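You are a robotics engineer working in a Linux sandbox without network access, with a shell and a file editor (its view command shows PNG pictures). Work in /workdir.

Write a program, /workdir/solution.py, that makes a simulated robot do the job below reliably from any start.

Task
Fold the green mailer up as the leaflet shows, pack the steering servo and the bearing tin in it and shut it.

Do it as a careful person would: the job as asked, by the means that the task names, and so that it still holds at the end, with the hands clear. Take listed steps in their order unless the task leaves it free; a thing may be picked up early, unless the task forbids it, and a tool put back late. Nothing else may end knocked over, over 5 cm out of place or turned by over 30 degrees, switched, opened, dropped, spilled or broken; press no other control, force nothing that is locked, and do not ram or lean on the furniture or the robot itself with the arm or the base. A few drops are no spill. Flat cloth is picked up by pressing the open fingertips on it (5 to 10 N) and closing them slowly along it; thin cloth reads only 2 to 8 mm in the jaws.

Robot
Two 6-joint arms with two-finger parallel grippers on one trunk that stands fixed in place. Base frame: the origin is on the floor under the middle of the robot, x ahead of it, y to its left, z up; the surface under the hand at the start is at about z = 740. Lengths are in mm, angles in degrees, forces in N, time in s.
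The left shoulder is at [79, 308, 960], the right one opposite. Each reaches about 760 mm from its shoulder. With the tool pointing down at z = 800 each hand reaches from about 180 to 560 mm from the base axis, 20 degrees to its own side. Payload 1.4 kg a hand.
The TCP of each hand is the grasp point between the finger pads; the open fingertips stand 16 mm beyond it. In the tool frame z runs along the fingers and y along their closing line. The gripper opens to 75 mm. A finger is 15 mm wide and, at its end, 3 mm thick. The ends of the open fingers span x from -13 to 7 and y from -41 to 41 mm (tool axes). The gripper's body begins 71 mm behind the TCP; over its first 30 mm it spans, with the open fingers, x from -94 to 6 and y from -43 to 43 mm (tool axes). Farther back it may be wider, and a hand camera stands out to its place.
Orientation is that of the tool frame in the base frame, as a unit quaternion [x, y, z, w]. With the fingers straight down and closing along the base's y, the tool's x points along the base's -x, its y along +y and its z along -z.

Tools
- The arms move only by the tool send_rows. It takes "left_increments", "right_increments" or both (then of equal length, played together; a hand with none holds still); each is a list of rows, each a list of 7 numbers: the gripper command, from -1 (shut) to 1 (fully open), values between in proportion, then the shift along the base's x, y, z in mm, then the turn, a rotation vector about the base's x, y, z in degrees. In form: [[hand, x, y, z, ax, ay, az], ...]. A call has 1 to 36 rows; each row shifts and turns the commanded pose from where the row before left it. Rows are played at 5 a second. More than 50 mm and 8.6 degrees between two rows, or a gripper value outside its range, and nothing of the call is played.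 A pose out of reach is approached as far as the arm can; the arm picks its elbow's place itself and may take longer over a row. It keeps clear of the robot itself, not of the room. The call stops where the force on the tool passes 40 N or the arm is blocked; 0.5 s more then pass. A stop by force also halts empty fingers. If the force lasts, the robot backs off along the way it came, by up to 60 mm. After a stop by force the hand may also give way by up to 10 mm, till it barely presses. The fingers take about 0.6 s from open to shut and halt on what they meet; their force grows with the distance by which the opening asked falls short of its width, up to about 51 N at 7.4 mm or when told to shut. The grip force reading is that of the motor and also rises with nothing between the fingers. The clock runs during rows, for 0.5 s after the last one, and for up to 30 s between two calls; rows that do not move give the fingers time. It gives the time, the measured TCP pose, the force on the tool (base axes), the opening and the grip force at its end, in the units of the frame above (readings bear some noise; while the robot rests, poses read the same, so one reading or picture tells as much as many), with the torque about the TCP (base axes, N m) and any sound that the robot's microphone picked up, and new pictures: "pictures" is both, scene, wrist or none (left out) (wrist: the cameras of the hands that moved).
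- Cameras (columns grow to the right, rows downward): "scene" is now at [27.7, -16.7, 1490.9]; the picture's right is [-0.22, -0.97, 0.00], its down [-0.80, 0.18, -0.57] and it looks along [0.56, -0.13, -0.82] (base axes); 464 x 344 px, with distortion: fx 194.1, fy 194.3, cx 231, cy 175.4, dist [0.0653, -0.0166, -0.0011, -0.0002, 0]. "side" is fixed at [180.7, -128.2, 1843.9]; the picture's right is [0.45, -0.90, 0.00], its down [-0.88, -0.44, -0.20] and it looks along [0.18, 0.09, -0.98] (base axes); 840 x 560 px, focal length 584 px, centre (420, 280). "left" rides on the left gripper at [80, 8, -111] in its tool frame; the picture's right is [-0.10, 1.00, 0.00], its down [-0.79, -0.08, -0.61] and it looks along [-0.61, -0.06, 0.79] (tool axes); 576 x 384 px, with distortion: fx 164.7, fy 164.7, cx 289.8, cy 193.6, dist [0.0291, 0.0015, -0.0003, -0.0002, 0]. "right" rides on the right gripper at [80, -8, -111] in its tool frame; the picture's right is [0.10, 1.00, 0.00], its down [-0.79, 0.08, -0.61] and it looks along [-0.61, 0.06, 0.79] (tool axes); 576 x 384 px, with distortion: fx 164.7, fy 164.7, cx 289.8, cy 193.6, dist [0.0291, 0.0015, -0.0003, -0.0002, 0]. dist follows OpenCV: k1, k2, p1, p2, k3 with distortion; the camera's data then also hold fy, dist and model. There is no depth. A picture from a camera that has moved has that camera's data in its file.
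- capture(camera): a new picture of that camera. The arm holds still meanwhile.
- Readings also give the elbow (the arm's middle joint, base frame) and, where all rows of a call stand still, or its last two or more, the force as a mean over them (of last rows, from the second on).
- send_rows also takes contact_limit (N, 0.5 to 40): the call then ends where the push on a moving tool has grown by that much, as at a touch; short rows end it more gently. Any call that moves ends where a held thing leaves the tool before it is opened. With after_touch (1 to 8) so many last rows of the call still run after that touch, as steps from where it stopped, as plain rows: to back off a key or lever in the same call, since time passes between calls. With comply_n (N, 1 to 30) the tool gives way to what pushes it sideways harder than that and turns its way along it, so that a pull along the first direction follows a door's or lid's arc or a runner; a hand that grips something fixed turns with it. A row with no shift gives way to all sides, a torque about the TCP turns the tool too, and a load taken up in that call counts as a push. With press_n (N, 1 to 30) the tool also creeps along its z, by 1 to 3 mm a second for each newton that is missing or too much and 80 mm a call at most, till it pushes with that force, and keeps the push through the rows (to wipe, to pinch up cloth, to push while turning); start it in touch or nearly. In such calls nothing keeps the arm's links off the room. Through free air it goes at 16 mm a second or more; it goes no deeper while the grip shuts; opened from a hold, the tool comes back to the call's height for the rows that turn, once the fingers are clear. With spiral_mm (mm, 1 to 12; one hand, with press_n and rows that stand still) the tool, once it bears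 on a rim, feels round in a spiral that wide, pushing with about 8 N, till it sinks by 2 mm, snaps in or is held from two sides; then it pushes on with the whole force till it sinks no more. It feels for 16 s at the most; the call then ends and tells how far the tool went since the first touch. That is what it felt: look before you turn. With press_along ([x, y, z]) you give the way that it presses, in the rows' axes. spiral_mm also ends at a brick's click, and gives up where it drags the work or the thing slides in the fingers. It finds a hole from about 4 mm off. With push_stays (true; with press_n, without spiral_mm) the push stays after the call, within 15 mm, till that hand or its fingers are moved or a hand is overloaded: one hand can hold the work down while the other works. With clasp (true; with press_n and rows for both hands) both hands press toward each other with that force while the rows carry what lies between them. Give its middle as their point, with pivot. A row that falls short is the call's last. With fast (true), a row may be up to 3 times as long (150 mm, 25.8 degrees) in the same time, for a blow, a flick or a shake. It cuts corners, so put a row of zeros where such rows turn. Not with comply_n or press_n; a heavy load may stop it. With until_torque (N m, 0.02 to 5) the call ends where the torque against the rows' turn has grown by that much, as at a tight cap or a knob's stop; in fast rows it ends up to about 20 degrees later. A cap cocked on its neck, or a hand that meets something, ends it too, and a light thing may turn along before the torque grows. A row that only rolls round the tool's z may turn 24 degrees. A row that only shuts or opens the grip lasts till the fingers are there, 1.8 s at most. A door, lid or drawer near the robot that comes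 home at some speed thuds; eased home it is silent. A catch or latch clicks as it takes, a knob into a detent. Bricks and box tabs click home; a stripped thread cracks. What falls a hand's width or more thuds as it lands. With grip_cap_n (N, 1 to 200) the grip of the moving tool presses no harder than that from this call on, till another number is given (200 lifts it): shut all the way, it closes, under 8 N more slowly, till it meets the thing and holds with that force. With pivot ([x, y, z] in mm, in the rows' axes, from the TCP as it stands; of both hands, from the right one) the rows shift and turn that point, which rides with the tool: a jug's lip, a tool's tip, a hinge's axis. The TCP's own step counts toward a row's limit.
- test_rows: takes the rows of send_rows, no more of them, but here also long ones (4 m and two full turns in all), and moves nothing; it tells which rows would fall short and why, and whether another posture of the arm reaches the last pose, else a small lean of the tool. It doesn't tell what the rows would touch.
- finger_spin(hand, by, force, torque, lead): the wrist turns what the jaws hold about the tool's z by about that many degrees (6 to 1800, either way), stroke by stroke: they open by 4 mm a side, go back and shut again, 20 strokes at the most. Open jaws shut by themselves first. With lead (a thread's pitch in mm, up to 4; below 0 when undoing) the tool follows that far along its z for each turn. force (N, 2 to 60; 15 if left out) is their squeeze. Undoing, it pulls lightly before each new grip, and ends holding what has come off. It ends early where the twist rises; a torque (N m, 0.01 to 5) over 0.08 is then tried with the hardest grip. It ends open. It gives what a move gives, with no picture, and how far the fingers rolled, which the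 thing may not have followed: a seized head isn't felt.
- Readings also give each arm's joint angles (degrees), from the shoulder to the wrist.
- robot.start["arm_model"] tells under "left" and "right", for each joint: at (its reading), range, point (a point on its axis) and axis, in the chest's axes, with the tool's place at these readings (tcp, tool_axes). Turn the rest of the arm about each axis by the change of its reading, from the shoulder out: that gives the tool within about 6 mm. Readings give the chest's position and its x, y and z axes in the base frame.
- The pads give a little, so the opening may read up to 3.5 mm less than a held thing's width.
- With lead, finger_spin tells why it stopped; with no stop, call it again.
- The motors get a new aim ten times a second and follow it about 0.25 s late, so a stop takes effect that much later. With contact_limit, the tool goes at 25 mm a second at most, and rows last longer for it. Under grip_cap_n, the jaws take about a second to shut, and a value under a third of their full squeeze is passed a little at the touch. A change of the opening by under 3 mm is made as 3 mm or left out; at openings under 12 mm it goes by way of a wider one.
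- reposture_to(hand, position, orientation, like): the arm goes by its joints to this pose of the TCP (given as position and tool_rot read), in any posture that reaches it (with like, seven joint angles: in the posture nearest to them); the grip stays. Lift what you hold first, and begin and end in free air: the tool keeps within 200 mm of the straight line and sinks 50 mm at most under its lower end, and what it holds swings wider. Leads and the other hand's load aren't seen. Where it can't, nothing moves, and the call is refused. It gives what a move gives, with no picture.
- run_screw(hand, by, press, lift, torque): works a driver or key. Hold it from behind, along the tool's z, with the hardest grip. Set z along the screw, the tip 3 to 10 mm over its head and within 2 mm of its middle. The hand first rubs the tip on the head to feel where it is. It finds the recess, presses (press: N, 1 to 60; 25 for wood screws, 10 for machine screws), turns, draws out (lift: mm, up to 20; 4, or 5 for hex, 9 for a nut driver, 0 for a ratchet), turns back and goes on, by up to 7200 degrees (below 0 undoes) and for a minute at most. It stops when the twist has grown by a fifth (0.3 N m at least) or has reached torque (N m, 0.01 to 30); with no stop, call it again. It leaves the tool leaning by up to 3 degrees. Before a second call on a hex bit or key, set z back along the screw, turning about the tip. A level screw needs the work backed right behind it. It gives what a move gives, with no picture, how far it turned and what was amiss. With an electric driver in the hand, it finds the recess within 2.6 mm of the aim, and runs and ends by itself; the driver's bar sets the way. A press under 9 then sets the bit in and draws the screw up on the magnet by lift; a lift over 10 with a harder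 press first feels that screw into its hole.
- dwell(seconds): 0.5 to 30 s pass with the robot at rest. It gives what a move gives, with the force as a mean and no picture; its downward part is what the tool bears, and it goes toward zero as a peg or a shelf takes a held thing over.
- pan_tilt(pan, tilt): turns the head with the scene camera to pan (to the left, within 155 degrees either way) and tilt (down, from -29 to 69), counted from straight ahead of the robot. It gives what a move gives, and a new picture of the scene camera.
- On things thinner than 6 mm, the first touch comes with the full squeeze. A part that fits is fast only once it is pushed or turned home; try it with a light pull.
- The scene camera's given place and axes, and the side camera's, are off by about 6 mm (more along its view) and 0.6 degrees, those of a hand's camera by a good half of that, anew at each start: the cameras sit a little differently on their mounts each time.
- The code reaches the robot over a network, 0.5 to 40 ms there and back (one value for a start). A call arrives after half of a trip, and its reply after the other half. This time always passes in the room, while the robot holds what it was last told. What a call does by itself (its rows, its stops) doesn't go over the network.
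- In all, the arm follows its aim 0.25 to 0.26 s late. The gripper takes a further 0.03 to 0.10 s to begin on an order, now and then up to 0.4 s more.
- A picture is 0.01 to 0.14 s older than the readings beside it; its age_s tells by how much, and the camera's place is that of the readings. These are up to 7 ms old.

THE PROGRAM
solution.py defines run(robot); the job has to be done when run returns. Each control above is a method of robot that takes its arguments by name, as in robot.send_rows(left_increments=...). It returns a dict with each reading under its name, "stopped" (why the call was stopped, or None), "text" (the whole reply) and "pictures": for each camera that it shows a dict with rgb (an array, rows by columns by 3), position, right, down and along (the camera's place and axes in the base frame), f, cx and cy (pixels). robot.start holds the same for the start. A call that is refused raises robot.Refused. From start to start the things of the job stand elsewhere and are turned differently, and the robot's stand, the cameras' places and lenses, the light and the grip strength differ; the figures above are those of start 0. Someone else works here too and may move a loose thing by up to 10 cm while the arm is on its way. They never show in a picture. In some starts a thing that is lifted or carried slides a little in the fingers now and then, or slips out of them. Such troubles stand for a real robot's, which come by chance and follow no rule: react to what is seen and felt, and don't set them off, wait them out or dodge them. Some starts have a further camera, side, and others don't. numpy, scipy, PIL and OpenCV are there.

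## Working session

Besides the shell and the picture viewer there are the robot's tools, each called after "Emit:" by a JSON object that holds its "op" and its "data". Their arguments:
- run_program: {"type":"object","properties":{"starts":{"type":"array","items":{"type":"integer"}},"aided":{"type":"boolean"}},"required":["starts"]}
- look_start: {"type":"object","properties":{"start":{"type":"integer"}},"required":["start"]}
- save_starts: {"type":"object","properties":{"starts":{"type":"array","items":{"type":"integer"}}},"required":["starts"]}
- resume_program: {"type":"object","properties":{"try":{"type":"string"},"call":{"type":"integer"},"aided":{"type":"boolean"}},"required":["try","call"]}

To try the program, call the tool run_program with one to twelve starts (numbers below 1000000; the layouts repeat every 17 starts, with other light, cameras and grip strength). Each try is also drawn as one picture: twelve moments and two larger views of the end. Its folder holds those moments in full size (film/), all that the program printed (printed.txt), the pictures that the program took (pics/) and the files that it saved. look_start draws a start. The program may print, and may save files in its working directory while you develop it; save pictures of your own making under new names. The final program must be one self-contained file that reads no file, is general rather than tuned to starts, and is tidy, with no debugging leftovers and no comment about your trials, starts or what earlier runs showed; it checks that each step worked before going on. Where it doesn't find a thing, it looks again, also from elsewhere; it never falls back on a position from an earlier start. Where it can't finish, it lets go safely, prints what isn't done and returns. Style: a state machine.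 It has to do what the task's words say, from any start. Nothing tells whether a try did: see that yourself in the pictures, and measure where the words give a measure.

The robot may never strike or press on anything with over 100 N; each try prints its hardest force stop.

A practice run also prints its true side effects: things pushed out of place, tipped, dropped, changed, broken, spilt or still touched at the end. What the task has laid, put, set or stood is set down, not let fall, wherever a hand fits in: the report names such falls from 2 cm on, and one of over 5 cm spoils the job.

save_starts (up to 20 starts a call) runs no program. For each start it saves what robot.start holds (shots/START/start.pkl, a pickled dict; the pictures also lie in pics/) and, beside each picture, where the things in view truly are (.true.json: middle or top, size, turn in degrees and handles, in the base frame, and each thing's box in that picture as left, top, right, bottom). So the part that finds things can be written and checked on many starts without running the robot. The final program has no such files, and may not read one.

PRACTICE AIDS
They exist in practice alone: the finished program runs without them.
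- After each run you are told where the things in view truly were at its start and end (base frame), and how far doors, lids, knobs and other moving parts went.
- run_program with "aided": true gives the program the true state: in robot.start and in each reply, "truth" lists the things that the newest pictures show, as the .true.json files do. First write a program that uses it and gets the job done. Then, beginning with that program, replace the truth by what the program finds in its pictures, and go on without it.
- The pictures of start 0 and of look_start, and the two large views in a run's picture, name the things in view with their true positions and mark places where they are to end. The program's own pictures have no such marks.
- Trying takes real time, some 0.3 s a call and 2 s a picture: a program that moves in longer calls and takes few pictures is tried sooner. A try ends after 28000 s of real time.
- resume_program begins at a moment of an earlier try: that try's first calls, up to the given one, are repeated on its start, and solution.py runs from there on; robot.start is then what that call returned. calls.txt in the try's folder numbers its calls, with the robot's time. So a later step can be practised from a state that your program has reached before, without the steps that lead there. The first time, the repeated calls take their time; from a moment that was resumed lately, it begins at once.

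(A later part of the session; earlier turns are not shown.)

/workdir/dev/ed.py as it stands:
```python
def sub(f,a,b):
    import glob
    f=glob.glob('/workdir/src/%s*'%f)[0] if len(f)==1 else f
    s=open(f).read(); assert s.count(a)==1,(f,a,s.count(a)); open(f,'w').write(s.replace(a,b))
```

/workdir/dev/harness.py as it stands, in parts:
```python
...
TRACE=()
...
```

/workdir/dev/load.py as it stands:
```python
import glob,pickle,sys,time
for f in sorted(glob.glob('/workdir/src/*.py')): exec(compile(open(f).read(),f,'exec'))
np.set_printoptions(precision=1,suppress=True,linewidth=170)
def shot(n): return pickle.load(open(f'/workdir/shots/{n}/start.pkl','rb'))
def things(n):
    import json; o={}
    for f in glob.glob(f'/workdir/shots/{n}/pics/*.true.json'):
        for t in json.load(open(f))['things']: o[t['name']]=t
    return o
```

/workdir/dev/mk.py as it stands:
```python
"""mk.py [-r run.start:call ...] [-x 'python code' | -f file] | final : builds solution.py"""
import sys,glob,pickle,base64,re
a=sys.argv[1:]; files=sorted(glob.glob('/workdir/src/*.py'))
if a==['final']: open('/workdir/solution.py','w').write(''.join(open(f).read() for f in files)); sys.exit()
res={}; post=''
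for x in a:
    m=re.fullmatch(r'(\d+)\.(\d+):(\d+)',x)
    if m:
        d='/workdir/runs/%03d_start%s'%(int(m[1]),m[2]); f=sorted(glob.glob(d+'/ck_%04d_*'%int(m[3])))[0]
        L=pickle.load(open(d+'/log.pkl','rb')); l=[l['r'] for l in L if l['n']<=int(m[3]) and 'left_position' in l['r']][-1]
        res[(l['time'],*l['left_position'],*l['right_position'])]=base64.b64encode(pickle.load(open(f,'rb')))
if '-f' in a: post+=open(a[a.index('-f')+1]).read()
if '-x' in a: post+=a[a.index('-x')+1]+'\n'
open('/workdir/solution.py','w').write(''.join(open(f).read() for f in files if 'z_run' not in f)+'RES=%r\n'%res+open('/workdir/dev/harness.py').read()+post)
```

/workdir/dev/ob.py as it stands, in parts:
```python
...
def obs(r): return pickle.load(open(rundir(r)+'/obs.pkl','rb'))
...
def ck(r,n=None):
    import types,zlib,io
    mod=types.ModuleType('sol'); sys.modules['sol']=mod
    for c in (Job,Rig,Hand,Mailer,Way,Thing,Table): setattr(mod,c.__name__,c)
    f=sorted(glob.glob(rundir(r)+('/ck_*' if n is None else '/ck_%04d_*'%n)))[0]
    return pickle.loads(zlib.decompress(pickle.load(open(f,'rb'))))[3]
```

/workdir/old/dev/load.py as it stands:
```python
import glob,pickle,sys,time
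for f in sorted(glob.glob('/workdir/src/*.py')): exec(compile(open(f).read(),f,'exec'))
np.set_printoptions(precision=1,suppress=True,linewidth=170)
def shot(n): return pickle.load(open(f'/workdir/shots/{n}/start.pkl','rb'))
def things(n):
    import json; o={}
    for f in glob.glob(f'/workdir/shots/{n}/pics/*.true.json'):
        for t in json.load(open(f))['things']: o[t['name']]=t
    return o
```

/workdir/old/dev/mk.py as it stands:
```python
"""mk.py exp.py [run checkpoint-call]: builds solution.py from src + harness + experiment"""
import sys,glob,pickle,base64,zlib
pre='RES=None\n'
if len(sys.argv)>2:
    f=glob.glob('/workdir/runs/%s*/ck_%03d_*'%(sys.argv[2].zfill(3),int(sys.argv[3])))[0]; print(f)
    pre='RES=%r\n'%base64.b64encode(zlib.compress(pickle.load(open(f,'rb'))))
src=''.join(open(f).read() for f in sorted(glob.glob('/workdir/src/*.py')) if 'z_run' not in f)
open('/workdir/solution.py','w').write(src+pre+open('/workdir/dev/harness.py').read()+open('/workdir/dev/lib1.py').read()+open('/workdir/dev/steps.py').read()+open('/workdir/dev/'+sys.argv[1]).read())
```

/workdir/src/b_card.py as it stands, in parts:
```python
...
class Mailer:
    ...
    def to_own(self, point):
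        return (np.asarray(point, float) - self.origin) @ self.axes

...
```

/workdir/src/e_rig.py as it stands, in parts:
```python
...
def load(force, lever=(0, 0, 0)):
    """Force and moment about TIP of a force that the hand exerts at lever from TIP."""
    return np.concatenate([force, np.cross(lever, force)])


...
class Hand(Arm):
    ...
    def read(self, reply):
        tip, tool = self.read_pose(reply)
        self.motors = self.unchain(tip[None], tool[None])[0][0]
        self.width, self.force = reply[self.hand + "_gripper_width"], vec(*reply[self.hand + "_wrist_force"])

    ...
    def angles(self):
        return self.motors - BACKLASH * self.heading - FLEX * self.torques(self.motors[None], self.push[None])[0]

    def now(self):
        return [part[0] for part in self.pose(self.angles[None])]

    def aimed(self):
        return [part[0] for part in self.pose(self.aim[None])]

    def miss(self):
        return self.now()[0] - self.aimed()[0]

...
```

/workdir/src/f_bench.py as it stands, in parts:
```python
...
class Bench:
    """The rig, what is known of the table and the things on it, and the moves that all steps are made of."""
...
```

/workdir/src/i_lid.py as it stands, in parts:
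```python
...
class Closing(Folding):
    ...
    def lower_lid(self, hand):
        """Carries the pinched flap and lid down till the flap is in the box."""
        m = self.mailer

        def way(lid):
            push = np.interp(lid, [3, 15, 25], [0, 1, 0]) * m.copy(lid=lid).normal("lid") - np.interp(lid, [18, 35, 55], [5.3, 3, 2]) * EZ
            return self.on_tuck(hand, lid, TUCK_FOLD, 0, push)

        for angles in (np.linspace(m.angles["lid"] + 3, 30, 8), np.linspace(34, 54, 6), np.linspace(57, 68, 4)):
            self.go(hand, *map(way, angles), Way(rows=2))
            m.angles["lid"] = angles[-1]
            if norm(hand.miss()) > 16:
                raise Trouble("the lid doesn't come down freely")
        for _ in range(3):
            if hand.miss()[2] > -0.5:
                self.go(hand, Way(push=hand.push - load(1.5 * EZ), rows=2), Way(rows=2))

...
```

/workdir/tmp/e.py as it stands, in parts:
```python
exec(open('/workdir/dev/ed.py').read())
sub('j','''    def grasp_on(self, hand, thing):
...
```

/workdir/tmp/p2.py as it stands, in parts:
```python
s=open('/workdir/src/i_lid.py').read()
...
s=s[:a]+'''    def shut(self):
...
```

View /workdir/runs/078_start60/film.png

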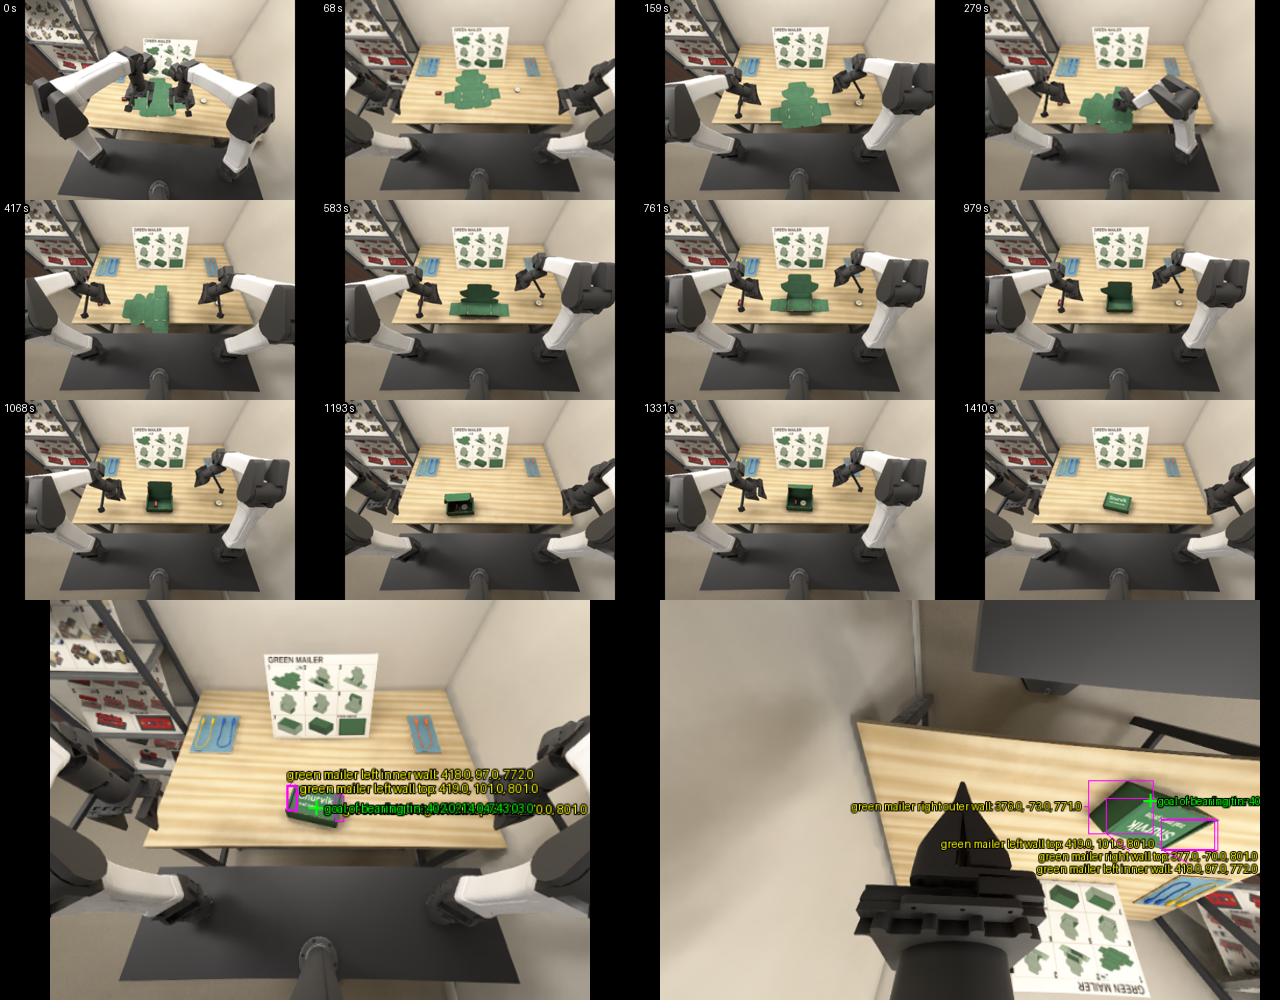

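```bash
cd /workdir && cat tmp/t5.py; export OMP_NUM_THREADS=1; python3 tmp/t5.py 78.60 542 568 | cut -c1-200; echo; python3 tmp/t5.py 78.60 624 652 | cut -c1-200
```

```text
"""t5.py run.start first last : hand tips in the mailer frame, error against aim"""
exec(open('/workdir/dev/ob.py').read())
r=sys.argv[1]; a,b=int(sys.argv[2]),int(sys.argv[3]); job=ck(r,a); m=job.mailer
L={l['n']:l for l in pickle.load(open(rundir(r)+'/log.pkl','rb'))}; C={}
for o in obs(r):
    if o[0]=='cmd': C[o[1],o[2]]=o
fmt=lambda v:'('+','.join('%.0f'%x for x in v)+')'
print(r,fmt(m.origin),round(m.yaw),{k:round(v) for k,v in m.angles.items() if k in('back','lid','tuck','wingL','wingR')})
for n in range(a+1,b+1):
    l=L[n]
    if 'left_position' not in l['r'] or (sys.argv[4:] and not any(k in l['at'] for k in sys.argv[4:])): continue
    out=''
    for h in job.hands:
        if (n,h.hand) in C:
            _,_,_,h.aim,c,h.heading,h.push,*_=C[n,h.hand]; h.read(l['r']); tip,tool=h.now()
            out+=' %s%s e%s r%s F%s w%.0f'%(h.mark,fmt(m.to_own(tip)),fmt((tip-h.aimed()[0])@m.axes),fmt(to_rotvec(tool@h.aimed()[1].T)@m.axes),fmt(h.force@m.axes),h.width)
    print(n,l['at'].replace('>go_','').split('>')[-1][:9],out,(l['r'].get('stopped') or '')[8:50],l['r'].get('heard',''))
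78.60 (390,-2,740) -91 {'back': 89, 'lid': 1, 'tuck': 39, 'wingR': 93, 'wingL': 97}
543 approach  R(131,43,232) e(-1,4,2) r(1,0,0) F(1,4,0) w31  
545 fork_tuck  R(42,30,204) e(-0,1,-0) r(-0,0,-0) F(0,6,0) w31  
546 settle  R(42,30,205) e(-1,1,-0) r(-0,0,-0) F(0,6,0) w31  
547 fork_tuck  R(41,13,190) e(-1,-0,1) r(-0,0,-0) F(-1,4,3) w23  
548 fork_tuck  R(42,8,183) e(-0,-1,1) r(-0,1,-0) F(-0,3,4) w23  
549 fork_tuck  R(42,6,176) e(-0,-1,1) r(-0,0,0) F(-0,3,4) w23  
550 fork_tuck  R(42,5,169) e(-0,-1,2) r(0,1,0) F(0,2,4) w23  
551 fork_tuck  R(41,6,160) e(-1,-1,1) r(0,0,0) F(1,-1,6) w23  
552 fork_tuck  R(41,8,151) e(-1,-1,-0) r(-0,0,0) F(1,-0,7) w24  
553 approach  L(-105,49,195) e(2,-1,2) r(0,0,-0) F(0,-6,-0) w58  
554 pinch_tuc  L(-37,43,165) e(0,1,-0) r(-0,0,-0) F(0,6,0) w58  
555 settle  L(-37,44,165) e(0,1,-0) r(-0,0,-0) F(0,7,0) w58  
556 pinch_tuc  L(-38,39,149) e(-1,2,-1) r(-0,0,0) F(0,6,1) w58  
557 pinch_tuc  L(-37,39,149) e(0,1,-1) r(-0,0,0) F(0,3,3) w58 R(153,7,197) e(1,13,3) r(3,-0,-1) F(-1,-3,-1) w23  
558 pinch_tuc  L(-37,36,140) e(0,0,-5) r(-1,0,0) F(-1,-3,3) w49  
559 pinch_tuc  L(-37,31,135) e(-0,-2,-7) r(-1,1,0) F(1,4,3) w37  
560 lower_lid  L(-38,7,124) e(-1,4,-1) r(0,1,0) F(-1,4,1) w39  
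561 lower_lid  L(-37,-8,108) e(0,9,11) r(2,-0,0) F(-2,-0,6) w39  
562 lower_lid  L(-33,-13,92) e(4,10,13) r(3,-1,0) F(-2,-0,6) w40  
563 let_go  L(-33,-13,91) e(4,10,12) r(3,-1,0) F(-1,1,3) w54 R(153,-6,193) e(1,0,-1) r(-0,0,-0) F(-2,-3,-1) w37  
564 withdraw  L(-435,-164,209) e(4,-2,-1) r(-1,-0,-1) F(2,-2,-2) w54 R(440,-141,210) e(-1,-2,0) r(-0,0,0) F(-3,-2,-2) w37  
566 withdraw  L(-352,-30,129) e(2,1,-1) r(-0,-0,-1) F(2,-2,-0) w54 R(235,80,130) e(-0,-4,0) r(-0,0,-0) F(-2,-5,-1) w37  

78.60 (402,-3,740) -93 {'back': 89, 'lid': 0, 'tuck': 64, 'wingR': 92, 'wingL': 96}
625 approach  R(132,16,221) e(0,1,4) r(1,0,1) F(2,4,2) w29  
627 fork_tuck  R(41,18,192) e(-1,1,2) r(0,0,1) F(-0,-0,3) w29  
628 settle  R(41,18,193) e(-1,1,2) r(1,0,1) F(0,0,1) w29  
629 settle  R(41,17,189) e(-1,-0,-1) r(-0,-0,-0) F(0,1,3) w29  
630 fork_tuck  R(44,11,173) e(2,-1,-4) r(-1,-1,-0) F(-1,4,1) w23  
631 fork_tuck  R(45,6,165) e(3,-1,-6) r(-1,-1,-0) F(-1,3,1) w23  
632 fork_tuck  R(45,6,160) e(3,-1,-6) r(-1,-1,-0) F(-1,3,-0) w23  
633 fork_tuck  R(46,6,154) e(4,-2,-8) r(-1,-1,-0) F(-1,3,1) w23  
634 approach  L(-106,48,195) e(1,-3,1) r(-0,0,-0) F(0,-8,-1) w60  
635 pinch_tuc  L(-36,42,166) e(1,-1,-0) r(-0,-0,-0) F(0,6,0) w60  
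636 settle  L(-36,42,166) e(1,-0,-0) r(-0,-0,-0) F(0,6,0) w60  
637 pinch_tuc  L(-38,37,150) e(-1,-1,-1) r(-1,0,0) F(-0,3,2) w60  
638 pinch_tuc  L(-40,38,147) e(-3,-0,-3) r(-0,1,1) F(0,2,2) w60 R(153,7,204) e(1,13,-1) r(3,-0,-1) F(0,-4,-1) w23  
639 pinch_tuc  L(-41,36,134) e(-4,-1,-11) r(-0,1,0) F(-1,-0,2) w50  
640 pinch_tuc  L(-41,34,131) e(-4,0,-10) r(-0,1,0) F(0,1,1) w39  
641 lower_lid  L(-42,2,119) e(-5,-1,-5) r(-1,1,1) F(-1,4,1) w39  
642 lower_lid  L(-39,-15,101) e(-2,2,4) r(1,0,1) F(-1,2,3) w39  
643 lower_lid  L(-38,-22,82) e(-1,1,4) r(1,0,0) F(-3,-0,6) w40  
644 lower_lid  L(-38,-21,82) e(-1,1,4) r(1,-0,0) F(-1,-1,7) w40  
645 lower_lid  L(-38,-23,79) e(-1,-0,0) r(1,0,-0) F(-1,-0,6) w40  
646 lower_lid  L(-38,-25,75) e(-1,-3,-4) r(1,0,-0) F(1,1,5) w40  
647 press_lid  R(40,-13,83) e(5,-9,-10) r(-2,-1,0) F(1,0,3) w0  
648 press_lid  L(-156,-13,108) e(-1,13,5) r(3,0,1) F(1,-2,1) w56  
649 press_lid  R(34,-9,66) e(-1,3,-2) r(1,1,0) F(2,0,11) w0  
650 wait   
651 lift_off  R(99,-3,128) e(-1,9,0) r(1,0,-1) F(-1,-1,-1) w0  
652 withdraw  L(-232,-37,130) e(-1,-3,-0) r(-0,0,0) F(1,-5,-1) w56 R(231,94,130) e(2,0,0) r(0,0,0) F(1,-5,-0) w0  
```

```bash
cd /workdir && python3 dev/mk.py 78.60:542 -x "TRACE=('lower_lid','pinch_tuck','fork_tuck'); STOP=lambda job: job.state[0]!='shut'"; grep -n "^54[0-3]" runs/078_start60/calls.txt | cut -c1-150; sed -n '/fold_wing/,/shut/p' runs/078_start60/log.txt | head -20 | cut -c1-200
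```

```text
540:540 1146.0 s capture
541:541 1146.0 s capture
542:542 1146.1 s capture
543:543 1150.1 s send_rows
447 fold_wing right
     (391,-2) -92 e(-1,1) -1.0  wR=92(+0)
464 fold_wing left
     (391,-2) -92 e(-2,-0) -1.0  wL=95(+2)
481 pack steering servo
    spot 486 steer 10 0.73 (408,435) e(-2,-1) -3
     (391,-2) -92 e(-2,-0) -0.9 
    spot 500 steer 75 0.72 (404,29) e(6,-1) -2
502 pack bearing tin
    spot 508 beari 10 0.85 (408,-434) e(0,-1)
     (391,-2) -92 e(-2,-0) -0.9 
    spot 523 beari 75 0.65 (392,-29) e(1,-1)
525 crack_tuck
     (390,-2) -91 e(-2,1) -0.8  lid=1(+0) tuck=37(+2)
542 shut
600 fold_wing left
    615 fold_wing>go_ in row 11 (left hand): the held thing left the tool; the commanded pose 
     (402,-3) -93 e(-1,1) -0.6  lid=-2(+1) tuck=62(+2) wL=95(+0)
624 shut
```

Emit:
{"op": "resume_program", "data": {"try": "078_start60", "call": 542, "aided": true}}

```text
start 60: the program ran to its end; ended at 1214 s after 43 calls; force stops 0; side effects: none; picture: runs/079_start60/film.png
truly, at the start (base frame, mm): green mailer middle [479.0, 57.0, 741.0], turned -84.0 degrees; steering servo middle [495.0, 320.0, 750.0], turned -89.0 degrees; green mailer inside top [483.0, 58.0, 743.0], turned -84.0 degrees; bearing tin middle [527.0, -296.0, 748.0], turned -124.0 degrees; green mailer right front ear middle [410.0, -62.0, 741.0], turned to -0.0 degrees (shut 90.0, open 0.0); green mailer front wall middle [397.0, 48.0, 741.0], turned to 0.0 degrees (shut 90.0, open 0.0); green mailer right outer wall middle [493.0, -63.0, 741.0], turned to -0.0 degrees (shut 90.0, open 0.0); green mailer right wall top middle [497.0, -95.0, 741.0], turned to 0.0 degrees (shut 90.0, open 0.0); green mailer right inner wall middle [500.0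, -127.0, 741.0], turned to 0.0 degrees (shut 90.0, open 0.0); green mailer left front ear middle [385.0, 158.0, 741.0], turned to -0.0 degrees (shut 90.0, open 0.0); green mailer left outer wall middle [466.0, 177.0, 741.0], turned to -0.0 degrees (shut 90.0, open 0.0); green mailer left wall top middle [462.0, 210.0, 741.0], turned to 0.0 degrees (shut 90.0, open 0.0); green mailer left inner wall middle [459.0, 242.0, 741.0], turned to 0.0 degrees (shut 90.0, open 0.0); green mailer right back ear middle [573.0, -44.0, 741.0], turned to 0.0 degrees (shut 90.0, open 0.0); green mailer back wall middle [563.0, 67.0, 741.0], turned to -0.0 degrees (shut 90.0, open 0.0); green mailer left back ear middle [549.0, 177.0, 741.0], turned to 0.0 degrees (shut 90.0, open 0.0)
truly, at the end (base frame, mm): green mailer middle [390.0, 16.0, 741.0], turned -102.0 degrees; steering servo middle [402.0, 48.0, 753.0], turned -8.0 degrees; green mailer inside top [394.0, 15.0, 743.0], turned -102.0 degrees; bearing tin middle [385.0, -9.0, 751.0], turned -121.0 degrees; green mailer right wall top middle [373.0, -70.0, 801.0], turned to 81.6 degrees (shut 90.0, open 0.0); green mailer left wall top middle [408.0, 102.0, 801.0], turned to 84.3 degrees (shut 90.0, open 0.0); green mailer left front ear middle [378.0, 108.0, 770.0], turned to 89.5 degrees (shut 90.0, open 0.0); green mailer left outer wall middle [409.0, 105.0, 771.0], turned to 89.6 degrees (shut 90.0, open 0.0); green mailer left inner wall middle [407.0, 98.0, 772.0], turned to 95.0 degrees (shut 90.0, open 0.0); green mailer left lid wing middle [407.0, 91.0, 777.0], turned to 95.3 degrees (shut 90.0, open 0.0); green mailer right lid wing middle [375.0, -61.0, 777.0], turned to 92.3 degrees (shut 90.0, open 0.0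); green mailer right outer wall middle [372.0, -73.0, 771.0], turned to 89.6 degrees (shut 90.0, open 0.0); green mailer right inner wall middle [373.0, -66.0, 773.0], turned to 97.6 degrees (shut 90.0, open 0.0); green mailer right back ear middle [402.0, -76.0, 769.0], turned to 89.5 degrees (shut 90.0, open 0.0); green mailer right front ear middle [343.0, -64.0, 770.0], turned to 89.5 degrees (shut 90.0, open 0.0); green mailer left back ear middle [437.0, 96.0, 769.0], turned to 89.5 degrees (shut 90.0, open 0.0)
truly, parts that move: green mailer right front ear turns from 90 (shut) to 0 (open) degrees: -0 at the start, -14.7 to 144.3 on the way, 89.5 at the end; green mailer front wall turns from 90 (shut) to 0 (open) degrees: 0 at the start, 0 to 141.9 on the way, 89.3 at the end; green mailer right outer wall turns from 90 (shut) to 0 (open) degrees: -0 at the start, -0 to 90.4 on the way, 89.6 at the end; green mailer right wall top turns from 90 (shut) to 0 (open) degrees: 0 at the start, 0 to 90.8 on the way, 81.6 at the end; green mailer right inner wall turns from 90 (shut) to 0 (open) degrees: 0 at the start, 0 to 111.8 on the way, 97.6 at the end; green mailer left front ear turns from 90 (shut) to 0 (open) degrees: -0 at the start, -14.7 to 145.8 on the way, 89.5 at the end; green mailer left outer wall turns from 90 (shut) to 0 (open) degrees: -0 at the start, -0 to 90.4 on the way, 89.6 at the end; green mailer left wall top turns from 90 (shut) to 0 (open) degrees: 0 at the start, -0.1 to 99.1 on the way, 84.3 at the end
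585 END inspect
```

```bash
cd /workdir && cat runs/079_start60/log.txt | cut -c1-200
```

```text
542 shut
      546 fork_tuck:25  R(41,30,205) e(-1,1,-0) r(-0,0,-0) F(1,6,0) w31 (392,0) -91 t0
      549 fork_tuck:29  R(42,14,190) e(-0,1,2) r(0,0,0) F(1,5,3) w23 lid=5 tuck=46 (392,0) -91 t0
      551 fork_tuck:29  R(42,8,184) e(-0,-1,2) r(-0,1,-0) F(-0,3,3) w23 tuck=55 (392,0) -91 t0
      553 fork_tuck:29  R(42,6,177) e(-0,-0,2) r(-0,0,0) F(1,4,4) w23 tuck=67 (392,0) -91 t0
      555 fork_tuck:29  R(42,6,170) e(-0,-0,3) r(0,0,0) F(1,2,6) w23 tuck=78 (392,0) -91 t0
      557 fork_tuck:29  R(41,7,161) e(-1,1,2) r(1,1,0) F(2,-1,7) w24 tuck=91 (392,0) -91 t0
      559 fork_tuck:29  R(41,10,153) e(-1,1,2) r(1,0,0) F(1,-1,8) w24 tuck=104 (392,0) -91 t0
      562 pinch_tuck:12  L(-36,46,166) e(1,1,-1) r(-0,0,-0) F(0,7,1) w58 (392,0) -91 t0
      565 pinch_tuck:14  L(-37,41,152) e(-0,1,0) r(-0,0,0) F(-0,5,3) w59 (392,0) -91 t0
      568 pinch_tuck:20  L(-36,37,142) e(1,-1,-4) r(-1,0,0) F(0,1,5) w50 lid=8 tuck=119 (393,-1) -91 t0
      570 pinch_tuck:20  L(-37,31,136) e(0,-4,-6) r(-1,1,0) F(-1,5,2) w38 tuck=127 (393,-1) -91 t0
      572 lower_lid:9  L(-37,3,123) e(0,-0,-1) r(-1,0,0) F(1,4,3) w38 back=91 lid=28 (391,0) -90 t0
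      574 lower_lid:9  L(-37,-16,101) e(0,1,4) r(0,0,-0) F(-1,1,3) w39 lid=48 (391,0) -90 t0
      576 lower_lid:9  L(-35,-23,78) e(2,-0,0) r(0,0,-1) F(-1,-1,5) w40 lid=67 tuck=124 (392,-2) -90 t0
      578 lower_lid:15  L(-34,-23,78) e(3,-0,-0) r(1,0,-1) F(-0,1,5) w40 (392,-2) -90 t0
      580 lower_lid:15  L(-34,-24,77) e(3,-1,-2) r(1,0,-1) F(1,1,5) w40 lid=69 (392,-2) -90 t0
585 END inspect
```

```bash
cd /workdir && cat > solution.py <<'E'
def run(robot):
    seen={}
    for cam in ("scene","left","right"):
        r=robot.capture(camera=cam)
        for t in r.get("truth") or []: seen[t["name"]]=t
    for n,t in seen.items():
        if "now" in t and any(k in n for k in ("lid","tuck","back wall","inner")): print(n,t["now"])
    print(seen.get("green mailer"))
E
```

```text
(no output)
```

Emit:
{"op": "resume_program", "data": {"try": "078_start60", "call": 562, "aided": true}}

```text
start 60: the program ran to its end; ended at 1185 s after 3 calls; force stops 0; side effects: px mailer lid is still touched; px mailer flap is still touched; px mailer left dust is still touched; picture: runs/080_start60/film.png
truly, at the start (base frame, mm): green mailer middle [479.0, 57.0, 741.0], turned -84.0 degrees; steering servo middle [495.0, 320.0, 750.0], turned -89.0 degrees; green mailer inside top [483.0, 58.0, 743.0], turned -84.0 degrees; bearing tin middle [527.0, -296.0, 748.0], turned -124.0 degrees; green mailer right front ear middle [410.0, -62.0, 741.0], turned to -0.0 degrees (shut 90.0, open 0.0); green mailer front wall middle [397.0, 48.0, 741.0], turned to 0.0 degrees (shut 90.0, open 0.0); green mailer right outer wall middle [493.0, -63.0, 741.0], turned to -0.0 degrees (shut 90.0, open 0.0); green mailer right wall top middle [497.0, -95.0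, 741.0], turned to 0.0 degrees (shut 90.0, open 0.0); green mailer right inner wall middle [500.0, -127.0, 741.0], turned to 0.0 degrees (shut 90.0, open 0.0); green mailer left front ear middle [385.0, 158.0, 741.0], turned to -0.0 degrees (shut 90.0, open 0.0); green mailer left outer wall middle [466.0, 177.0, 741.0], turned to -0.0 degrees (shut 90.0, open 0.0); green mailer left wall top middle [462.0, 210.0, 741.0], turned to 0.0 degrees (shut 90.0, open 0.0); green mailer left inner wall middle [459.0, 242.0, 741.0], turned to 0.0 degrees (shut 90.0, open 0.0); green mailer right back ear middle [573.0, -44.0, 741.0], turned to 0.0 degrees (shut 90.0, open 0.0); green mailer back wall middle [563.0, 67.0, 741.0], turned to -0.0 degrees (shut 90.0, open 0.0); green mailer left back ear middle [549.0, 177.0, 741.0], turned to 0.0 degrees (shut 90.0, open 0.0)
truly, at the end (base frame, mm): green mailer middle [382.0, -2.0, 741.0], turned -91.0 degrees; steering servo middle [390.0, 32.0, 753.0], turned 3.0 degrees; green mailer inside top [386.0, -2.0, 743.0], turned -91.0 degrees; bearing tin middle [386.0, -28.0, 751.0], turned -110.0 degrees; green mailer left lid wing middle [383.0, 78.0, 823.0], turned to 89.0 degrees (shut 90.0, open 0.0); green mailer tuck flap middle [361.0, -2.0, 848.0], turned to 135.0 degrees (shut 90.0, open 0.0); green mailer left wall top middle [383.0, 86.0, 801.0], turned to 84.3 degrees (shut 90.0, open 0.0); green mailer lid middle [398.0, -2.0, 838.0], turned to 43.7 degrees (shut 90.0, open 0.0); green mailer left inner wall middle [383.0, 82.0, 772.0], turned to 95.0 degrees (shut 90.0, open 0.0); green mailer left outer wall middle [383.0, 89.0, 771.0], turned to 89.6 degrees (shut 90.0, open 0.0); green mailer front wall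 middle [328.0, -2.0, 771.0], turned to 89.8 degrees (shut 90.0, open 0.0); green mailer back wall middle [436.0, -3.0, 771.0], turned to 91.3 degrees (shut 90.0, open 0.0); green mailer right lid wing middle [382.0, -81.0, 823.0], turned to 92.4 degrees (shut 90.0, open 0.0); green mailer right wall top middle [382.0, -90.0, 801.0], turned to 81.7 degrees (shut 90.0, open 0.0); green mailer right inner wall middle [382.0, -86.0, 773.0], turned to 97.6 degrees (shut 90.0, open 0.0); green mailer right outer wall middle [382.0, -93.0, 771.0], turned to 89.6 degrees (shut 90.0, open 0.0)
truly, parts that move: green mailer right front ear turns from 90 (shut) to 0 (open) degrees: -0 at the start, -0 to -0 on the way, -0 at the end; green mailer front wall turns from 90 (shut) to 0 (open) degrees: 0 at the start, 0 to 89.8 on the way, 89.8 at the end; green mailer right outer wall turns from 90 (shut) to 0 (open) degrees: -0 at the start, -0 to 89.6 on the way, 89.6 at the end; green mailer right wall top turns from 90 (shut) to 0 (open) degrees: 0 at the start, 0 to 81.7 on the way, 81.7 at the end; green mailer right inner wall turns from 90 (shut) to 0 (open) degrees: 0 at the start, 0 to 97.6 on the way, 97.6 at the end; green mailer left front ear turns from 90 (shut) to 0 (open) degrees: -0 at the start, -0 to 89.5 on the way, 89.5 at the end; green mailer left outer wall turns from 90 (shut) to 0 (open) degrees: -0 at the start, -0 to 89.6 on the way, 89.6 at the end; green mailer left wall top turns from 90 (shut) to 0 (open) degrees: 0 at the start, 0 to 84.3 on the way, 84.3 at the end
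green mailer left lid wing 89.0
green mailer tuck flap 135.0
green mailer lid 43.7
green mailer left inner wall 95.0
green mailer back wall 91.3
green mailer right lid wing 92.4
green mailer right inner wall 97.6
{'name': 'green mailer', 'centre': [382.0, -2.0, 741.0], 'size': [181.0, 108.0, 3.0], 'yaw': -91.0, 'tilt': 0, 'foot_top_z': [740.0, 743.0]}
```

```bash
cd /workdir && ls runs/080_start60/pics | tail; python3 - <<'E'
import cv2,glob
fs=sorted(glob.glob('/workdir/runs/080_start60/pics/*.png'))[-3:]
print(fs)
ims=[cv2.imread(f) for f in fs]
out=[]
for f,im in zip(fs,ims):
    if 'scene' in f: im=im[130:290,150:330]; im=cv2.resize(im,None,fx=3.6,fy=3.6,interpolation=cv2.INTER_CUBIC)
    else: im=cv2.resize(im,None,fx=1.5,fy=1.5,interpolation=cv2.INTER_CUBIC)
    out.append(im[:576])
import numpy as np
cv2.imwrite('/workdir/tmp/v.png',np.hstack(out[:2]))
E
```

```text
622_scene.json
622_scene.png
623_left.json
623_left.png
624_right.json
624_right.png
['/workdir/runs/080_start60/pics/622_scene.png', '/workdir/runs/080_start60/pics/623_left.png', '/workdir/runs/080_start60/pics/624_right.png']
```

View /workdir/tmp/v.png

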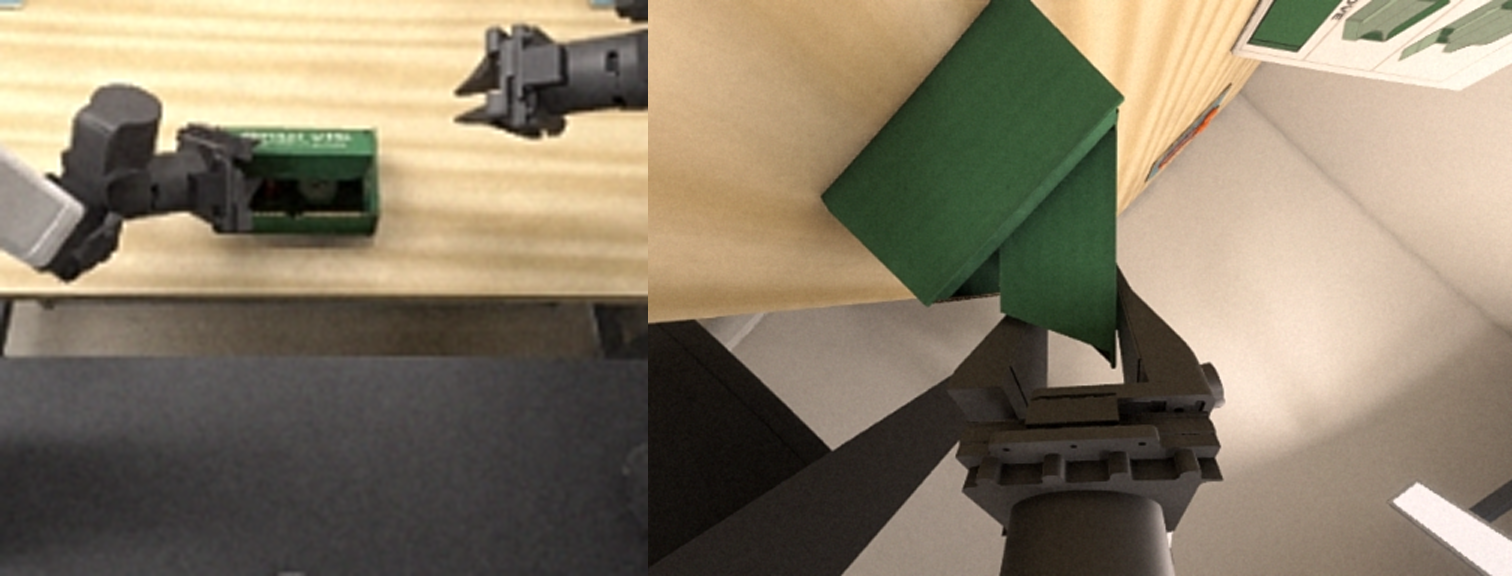

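```bash
cd /workdir && cat > tmp/t9.py <<'E'
exec(open('/workdir/dev/ob.py').read())
import glob,os
fmt=lambda v:'('+','.join('%3.0f'%x for x in v)+')'
for run in sys.argv[1:]:
  for d in sorted(glob.glob('/workdir/runs/%03d_start*'%int(run))):
    r='%d.%s'%(int(run),d.split('start')[1])
    L={l['n']:l for l in pickle.load(open(d+'/log.pkl','rb'))}; C={}
    for o in obs(r):
        if o[0]=='cmd': C[o[1],o[2]]=o
    for f in sorted(glob.glob(d+'/ck_*_shut.pkl')):
        a=int(os.path.basename(f)[3:7]); job=ck(r,a); m=job.mailer; out=''; pin=[]
        for n in range(a+1,a+45):
            if n not in L: break
            l=L[n]; at=l['at'].replace('>go_','').split('>')[-1]
            if at in('let_go','withdraw'): break
            if 'left_position' not in l['r']: continue
            for h in job.hands:
                if (n,h.hand) in C and at in('pinch_tuck','lower_lid','press_lid') and (h is job.left)==(at!='press_lid'):
                    _,_,_,h.aim,c,h.heading,h.push,*_=C[n,h.hand]; h.read(l['r']); tip,tool=h.now()
                    pin.append((at[0:2],fmt(((tip-h.aimed()[0])@m.axes)[1:])))
        P=[b for a_,b in pin if a_=='pi'][-2:]; Lo=[b for a_,b in pin if a_=='lo']; Pr=[b for a_,b in pin if a_=='pr'][:1]
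        print(r.ljust(6),'l%2.0f t%2.0f'%(m.angles['lid'],m.angles['tuck']),''.join(P),'|',''.join(Lo[:3]),len(Lo)-3,''.join(Lo[3:][-1:]).ljust(9),'|',''.join(Pr))
E
export OMP_NUM_THREADS=1; python3 tmp/t9.py 74 75 78
```

```text
74.35  l-1 t40 ( -2,  3)( -3,  1) | ( -3,  2)( -4,  4)( -6, -1) 0           | ( -3, -4)
74.36  l 1 t38 ( -0,  2)( -7, -1) | ( -4, -1)( -4,  1)( -5, -2) 0           | ( -2, -2)
74.39  l 6 t37 ( -1, -4)( -4, -7) | ( -0, -3)(  1,  2)( -2, -3) 0           | ( -3, -4)
74.41  l 1 t40 ( -2, -5)( -2, -6) | ( -2, -2)( -0,  2)( -2, -0) 0           | ( -1, -1)
74.42  l-1 t40 ( -2, -6)( -3, -6) | ( -1, -2)(  1,  4)( -2, -0) 0           | ( -3, -1)
74.45  l 3 t37 ( -3, -2)( -5, -5) | ( -3, -3)( -2,  1)( -4, -3) 0           | ( -4, -3)
74.47  l 6 t39 ( -3, -7)( -1, -7) | (  2, -3)(  1,  4)( -1,  0) 0           | (  0, -1)
75.34  l-1 t38 ( -3, -3)( -5, -3) | ( -3, -0)( -1,  4)( -4, -1) 0           | ( -4, -3)
75.37  l 3 t38 ( -0,  2)( -3, -3) | ( -2, -1)(  1,  5)( -2,  0) 0           | (  0, -1)
75.38  l 6 t40 ( -1, -9)(  3, -7) | (  1, -4)(  1,  4)(  1,  4) 0           | (  3,  2)
75.40  l 6 t38 ( -2, -7)( -0, -9) | (  1, -4)(  1,  2)( -1, -1) 0           | ( -0, -3)
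75.43  l 1 t37 ( -2, -2)( -5, -4) | ( -3, -1)( -1,  3)( -3, -1) 0           | ( -3, -3)
75.44  l-1 t38 ( -2, -0)( -2, -2) | ( -0,  1)( -1,  3)( -4, -3) 0           | ( -5, -4)
75.46  l 2 t37 ( -1, -3)( -3, -5) | ( -2, -1)( -1,  4)( -5, -1) 0           | ( -5, -2)
75.48  l-1 t40 ( -1, -6)( -5, -6) | ( -2, -2)(  0,  4)( -1,  3) 0           | (  1, -1)
75.49  l-1 t41 (  1, -2)( -0, -5) | ( -0, -2)(  1,  5)(  2,  5) 0           | ( -0,  2)
75.50  l 4 t38 (  1,  2)( -3, -3) | ( -2, -2)( -2,  1)( -3, -1) 0           | ( -1, -3)
78.51  l-0 t40 ( -1, -2)( -4, -5) | ( -2, -1)( -1,  4)( -2,  0) 2 ( -4, -3) | ( -9, -7)
78.52  l 3 t39 (  1,  1)( -6, -4) | ( -3, -2)( -1,  2)( -2,  0) 2 ( -2, -2) | ( -5, -5)
78.53  l 5 t36 ( -5, -6)( -6, -6) | ( -4, -4)( -2, -2)( -4, -4) 0           | ( -6, -4)
78.54  l 2 t40 ( -2, -4)( -2, -5) | ( -2, -1)( -1,  4)( -4,  1) 2 ( -6, -3) | ( -8, -7)
78.55  l 3 t35 (  0,  3)( -5, -3) | ( -3, -1)( -1,  3)( -3,  0) 1 ( -4, -1) | ( -6, -5)
78.56  l-1 t39 (  1, -3)( -5, -8) | ( -2, -5)(  1,  2)(  1,  1) 3 ( -1, -4) | ( -7, -6)
78.57  l 4 t39 ( -1, -6)( -1, -9) | ( -1, -3)(  5,  8)(  6, 12) 3 (  7, 12) | ( -9, -8)
78.58  l 2 t39 ( -3, -3)( -4, -3) | ( -3, -1)( -3,  2)( -5, -1) 0           | ( -5, -4)
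78.59  l-1 t39 ( -0, -3)( -4, -5) | ( -3, -0)( -3,  4)( -6, -0) 2 ( -6, -2) | ( -7, -6)
78.60  l 1 t39 (  0, -5)( -2, -7) | (  4, -1)(  9, 11)( 10, 13) 0           | 
78.60  l-0 t64 ( -1,-11)(  0,-10) | ( -1, -5)(  2,  4)(  1,  4) 3 ( -3, -4) | ( -9,-10)
```

```bash
cd /workdir && cat > dev/mkmid.py <<'E'
"""mkmid.py run.start ck call [code] : dev build that replays the logged replies from checkpoint ck to call, then goes on live"""
import sys,pickle,subprocess
r,ck,call=sys.argv[1],int(sys.argv[2]),int(sys.argv[3]); a,b=r.split('.')
L=pickle.load(open('/workdir/runs/%03d_start%s/log.pkl'%(int(a),b),'rb'))
rep=[{k:v for k,v in l['r'].items() if k!='truth'} for l in L if ck<l['n']<=call and l['name']!='capture']
code='''
REPLIES=%r
class Replay:
    def __init__(s,r): s.r=r; s.Refused=r.Refused
    def __getattr__(s,name):
        return lambda **k: REPLIES.pop(0) if REPLIES else getattr(s.r,name)(**k)
def patch(job):
    global TRACE
    tap=job.rig.robot; tap.r=Replay(tap.r); conf=Bench.confirm
    def confirm(job,hand):
        if REPLIES: tap.n+=1
        else: conf(job,hand)
    Bench.confirm=confirm
    rp=globals()['rep']
    globals()['rep']=lambda *a: None if REPLIES else rp(*a)
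'''%rep+(sys.argv[4] if len(sys.argv)>4 else '')
subprocess.run(['python3','/workdir/dev/mk.py','%s:%d'%(r,ck),'-x',code])
E
python3 - <<'E'
exec(open('/workdir/dev/ed.py').read())
sub('i','''            if norm(hand.miss()) > 16:''','''            if norm(hand.miss()) > 24:''')
E
python3 dev/mkmid.py 78.60 542 562 "TRACE=('lower_lid','press_lid'); STOP=lambda job: job.state[0] not in('shut','inspect')"; python3 -c "import solution"
```

```text
(no output)
```

Emit:
{"op": "resume_program", "data": {"try": "078_start60", "call": 562, "aided": true}}

```text
start 60: the program ran to its end; ended at 1227 s after 21 calls; force stops 0; side effects: none; picture: runs/081_start60/film.png
truly, at the start (base frame, mm): green mailer middle [479.0, 57.0, 741.0], turned -84.0 degrees; steering servo middle [495.0, 320.0, 750.0], turned -89.0 degrees; green mailer inside top [483.0, 58.0, 743.0], turned -84.0 degrees; bearing tin middle [527.0, -296.0, 748.0], turned -124.0 degrees; green mailer right front ear middle [410.0, -62.0, 741.0], turned to -0.0 degrees (shut 90.0, open 0.0); green mailer front wall middle [397.0, 48.0, 741.0], turned to 0.0 degrees (shut 90.0, open 0.0); green mailer right outer wall middle [493.0, -63.0, 741.0], turned to -0.0 degrees (shut 90.0, open 0.0); green mailer right wall top middle [497.0, -95.0, 741.0], turned to 0.0 degrees (shut 90.0, open 0.0); green mailer right inner wall middle [500.0, -127.0, 741.0], turned to 0.0 degrees (shut 90.0, open 0.0); green mailer left front ear middle [385.0, 158.0, 741.0], turned to -0.0 degrees (shut 90.0, open 0.0); green mailer left outer wall middle [466.0, 177.0, 741.0], turned to -0.0 degrees (shut 90.0, open 0.0); green mailer left wall top middle [462.0, 210.0, 741.0], turned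 to 0.0 degrees (shut 90.0, open 0.0); green mailer left inner wall middle [459.0, 242.0, 741.0], turned to 0.0 degrees (shut 90.0, open 0.0); green mailer right back ear middle [573.0, -44.0, 741.0], turned to 0.0 degrees (shut 90.0, open 0.0); green mailer back wall middle [563.0, 67.0, 741.0], turned to -0.0 degrees (shut 90.0, open 0.0); green mailer left back ear middle [549.0, 177.0, 741.0], turned to 0.0 degrees (shut 90.0, open 0.0)
truly, at the end (base frame, mm): green mailer middle [381.0, 15.0, 741.0], turned -110.0 degrees; green mailer left wall top middle [411.0, 98.0, 801.0], turned to 84.3 degrees (shut 90.0, open 0.0); green mailer right wall top middle [351.0, -67.0, 801.0], turned to 81.6 degrees (shut 90.0, open 0.0); green mailer left outer wall middle [412.0, 101.0, 771.0], turned to 89.6 degrees (shut 90.0, open 0.0); green mailer right outer wall middle [350.0, -70.0, 771.0], turned to 89.6 degrees (shut 90.0, open 0.0); green mailer left inner wall middle [410.0, 94.0, 772.0], turned to 95.0 degrees (shut 90.0, open 0.0); green mailer left lid wing middle [409.0, 90.0, 777.0], turned to 89.0 degrees (shut 90.0, open 0.0); green mailer right inner wall middle [353.0, -64.0, 773.0], turned to 97.6 degrees (shut 90.0, open 0.0); green mailer right lid wing middle [355.0, -59.0, 777.0], turned to 92.3 degrees (shut 90.0, open 0.0)
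truly, parts that move: green mailer right front ear turns from 90 (shut) to 0 (open) degrees: -0 at the start, -0 to -0 on the way, -0 at the end; green mailer front wall turns from 90 (shut) to 0 (open) degrees: 0 at the start, 0 to 89.8 on the way, 89.2 at the end; green mailer right outer wall turns from 90 (shut) to 0 (open) degrees: -0 at the start, -0 to 89.6 on the way, 89.6 at the end; green mailer right wall top turns from 90 (shut) to 0 (open) degrees: 0 at the start, 0 to 81.7 on the way, 81.6 at the end; green mailer right inner wall turns from 90 (shut) to 0 (open) degrees: 0 at the start, 0 to 97.6 on the way, 97.6 at the end; green mailer left front ear turns from 90 (shut) to 0 (open) degrees: -0 at the start, -0 to 89.5 on the way, 89.5 at the end; green mailer left outer wall turns from 90 (shut) to 0 (open) degrees: -0 at the start, -0 to 89.6 on the way, 89.6 at the end; green mailer left wall top turns from 90 (shut) to 0 (open) degrees: 0 at the start, 0 to 84.3 on the way, 84.3 at the end
583 END done
```

```bash
cd /workdir && cat runs/081_start60/log.txt | cut -c1-200
```

```text
542 shut
      563 lower_lid:9  L(-33,-13,92) e(4,10,13) r(3,-1,0) F(-2,-0,6) w40 back=91 lid=44 tuck=135 wL=89 (383,-2) -91 t0
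      565 lower_lid:15  L(-33,-12,92) e(4,10,14) r(4,-1,-0) F(-2,-1,7) w40 (383,-2) -91 t0
      567 lower_lid:15  L(-33,-12,91) e(4,10,12) r(4,-1,0) F(-2,0,7) w41 (383,-2) -91 t0
      569 lower_lid:15  L(-32,-12,91) e(5,11,12) r(4,-1,0) F(0,1,8) w41 lid=46 (383,-2) -91 t0
      571 press_lid:8  R(37,-11,85) e(2,-7,-8) r(-1,-1,-0) F(1,2,4) w0 lid=72 (379,4) -92 t0
      573 press_lid:13  L(-153,-10,110) e(2,16,7) r(4,1,1) F(1,-1,-2) w56 lid=64 tuck=105 (381,15) -110 t0
      575 press_lid:16  R(33,-8,66) e(-2,4,-1) r(2,1,-0) F(1,-1,10) w0 lid=91 tuck=88 (381,15) -110 t0
     (380,12) -110 e(-1,0) -0.5  wL=89(+8)
  !! 583 The mailer is folded, packed and shut.
583 END done
```

```bash
cd /workdir && cat > tmp/t10.py <<'E'
exec(open('/workdir/dev/ob.py').read())
import glob,os
fmt=lambda v:'('+','.join('%3.0f'%x for x in v)+')'
for run in sys.argv[1:]:
  for d in sorted(glob.glob('/workdir/runs/%03d_start*'%int(run))):
    r='%d.%s'%(int(run),d.split('start')[1])
    L={l['n']:l for l in pickle.load(open(d+'/log.pkl','rb'))}; C={}
    for o in obs(r):
        if o[0]=='cmd': C[o[1],o[2]]=o
    for f in sorted(glob.glob(d+'/ck_*_shut.pkl')):
        a=int(os.path.basename(f)[3:7]); job=ck(r,a); m=job.mailer; out=''; h=job.right
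        for n in range(a+1,a+45):
            if n not in L: break
            l=L[n]; at=l['at'].replace('>go_','').split('>')[-1]
            if at in('let_go','withdraw'): break
            if 'left_position' not in l['r'] or at!='press_lid': continue
            if (n,h.hand) in C: _,_,_,h.aim,c,h.heading,h.push,*_=C[n,h.hand]
            h.read(l['r']); tip,tool=h.now(); p=m.to_own(tip)
            out+=' %s a%2.0f'%(fmt(p),np.degrees(np.arctan2(54-p[1],p[2]-60.5)+np.arcsin(7/np.hypot(54-p[1],p[2]-60.5))))
        print(r.ljust(6),out)
E
export OMP_NUM_THREADS=1; python3 tmp/t10.py 75 78
```

```text
75.34   ( 38, -8, 90) a71 ( 36, -6, 90) a70 ( 36,-16, 65) a92
75.37   ( 36, -4, 92) a67 ( 35, -3, 92) a67 ( 34,-13, 66) a91
75.38   ( 35, -1, 95) a64 ( 35, -0, 94) a65 ( 33, -8, 67) a90
75.40   ( 36, -4, 90) a69 ( 35, -2, 91) a68 ( 34,-13, 65) a92
75.43   ( 39, -7, 90) a70 ( 37, -4, 90) a69 ( 36,-12, 65) a92
75.44   ( 40, -9, 89) a72 ( 38, -6, 90) a70 ( 36,-17, 65) a92
75.46   ( 36, -9, 91) a70 ( 35, -7, 91) a69 ( 34,-17, 64) a93
75.48   ( 35, -3, 92) a67 ( 34, -2, 92) a67 ( 33, -9, 66) a91
75.49   ( 33, -5, 95) a66 ( 33, -4, 94) a66 ( 32,  1, 70) a88
75.50   ( 37, -5, 90) a70 ( 36, -3, 90) a69 ( 35,-12, 65) a92
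78.51   ( 38,-13, 86) a75 ( 37,-12, 87) a74 ( 34,-16, 65) a92
78.52   ( 38, -9, 88) a72 ( 36, -7, 88) a72 ( 36,-11, 66) a91
78.53   ( 37, -9, 89) a72 ( 37, -8, 87) a73 ( 34,-10, 66) a91
78.54   ( 38,-12, 86) a74 ( 37, -9, 87) a73 ( 33,-13, 67) a91
78.55   ( 36, -9, 88) a72 ( 36, -9, 88) a73 ( 34,-14, 66) a91
78.56   ( 38,-11, 87) a74 ( 36, -8, 88) a72 ( 35,-11, 65) a92
78.57   ( 39,-13, 85) a75 ( 37, -9, 86) a74 ( 33,-11, 66) a91
78.58   ( 35, -8, 89) a71 ( 34, -8, 89) a72 ( 34,-12, 65) a92
78.59   ( 36,-11, 87) a73 ( 36,-11, 87) a74 ( 34,-16, 64) a93
78.60  
78.60   ( 40,-13, 83) a77 ( 37, -8, 84) a75 ( 34, -9, 66) a92
```

```bash
cd /workdir; cat src/*.py | awk 'length>120' | wc -l; cat src/*.py | awk 'length>130' | wc -l; python3 -c "import black" ; python3 -c "import pyflakes"; python3 -c "import pycodestyle"; python3 --version; ls tmp | head -80
```

```text
60
25
Python 3.13.15
a.png
b.png
blank.png
cal.pkl
ck_064_pose1.pkl
d1.txt
d2.txt
e.py
err.py
g1.py
g2.py
g3.py
g4.py
half.png
id.py
id2.py
id3.py
id4.py
l2.py
lay.py
log.pkl
o1.py
o2.py
p1.py
p2.py
p3.py
p4.py
p5.py
p6.py
q.py
q1.py
q2.py
reach.py
s1.py
s2.py
s3.py
sc.py
sc2.py
seqs.pkl
shape.py
t.py
t1.py
t10.py
t2.py
t3.py
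t4.py
t5.py
t6.py
t7.py
t9.py
v.png
v1.py
x.py
x1.py
x_settle.py
z.py
z1.png
z2.pngTraceback (most recent call last):
  File "<string>", line 1, in <module>
    import black
ModuleNotFoundError: No module named 'black'
Traceback (most recent call last):
  File "<string>", line 1, in <module>
    import pyflakes
ModuleNotFoundError: No module named 'pyflakes'
Traceback (most recent call last):
  File "<string>", line 1, in <module>
    import pycodestyle
ModuleNotFoundError: No module named 'pycodestyle'
```

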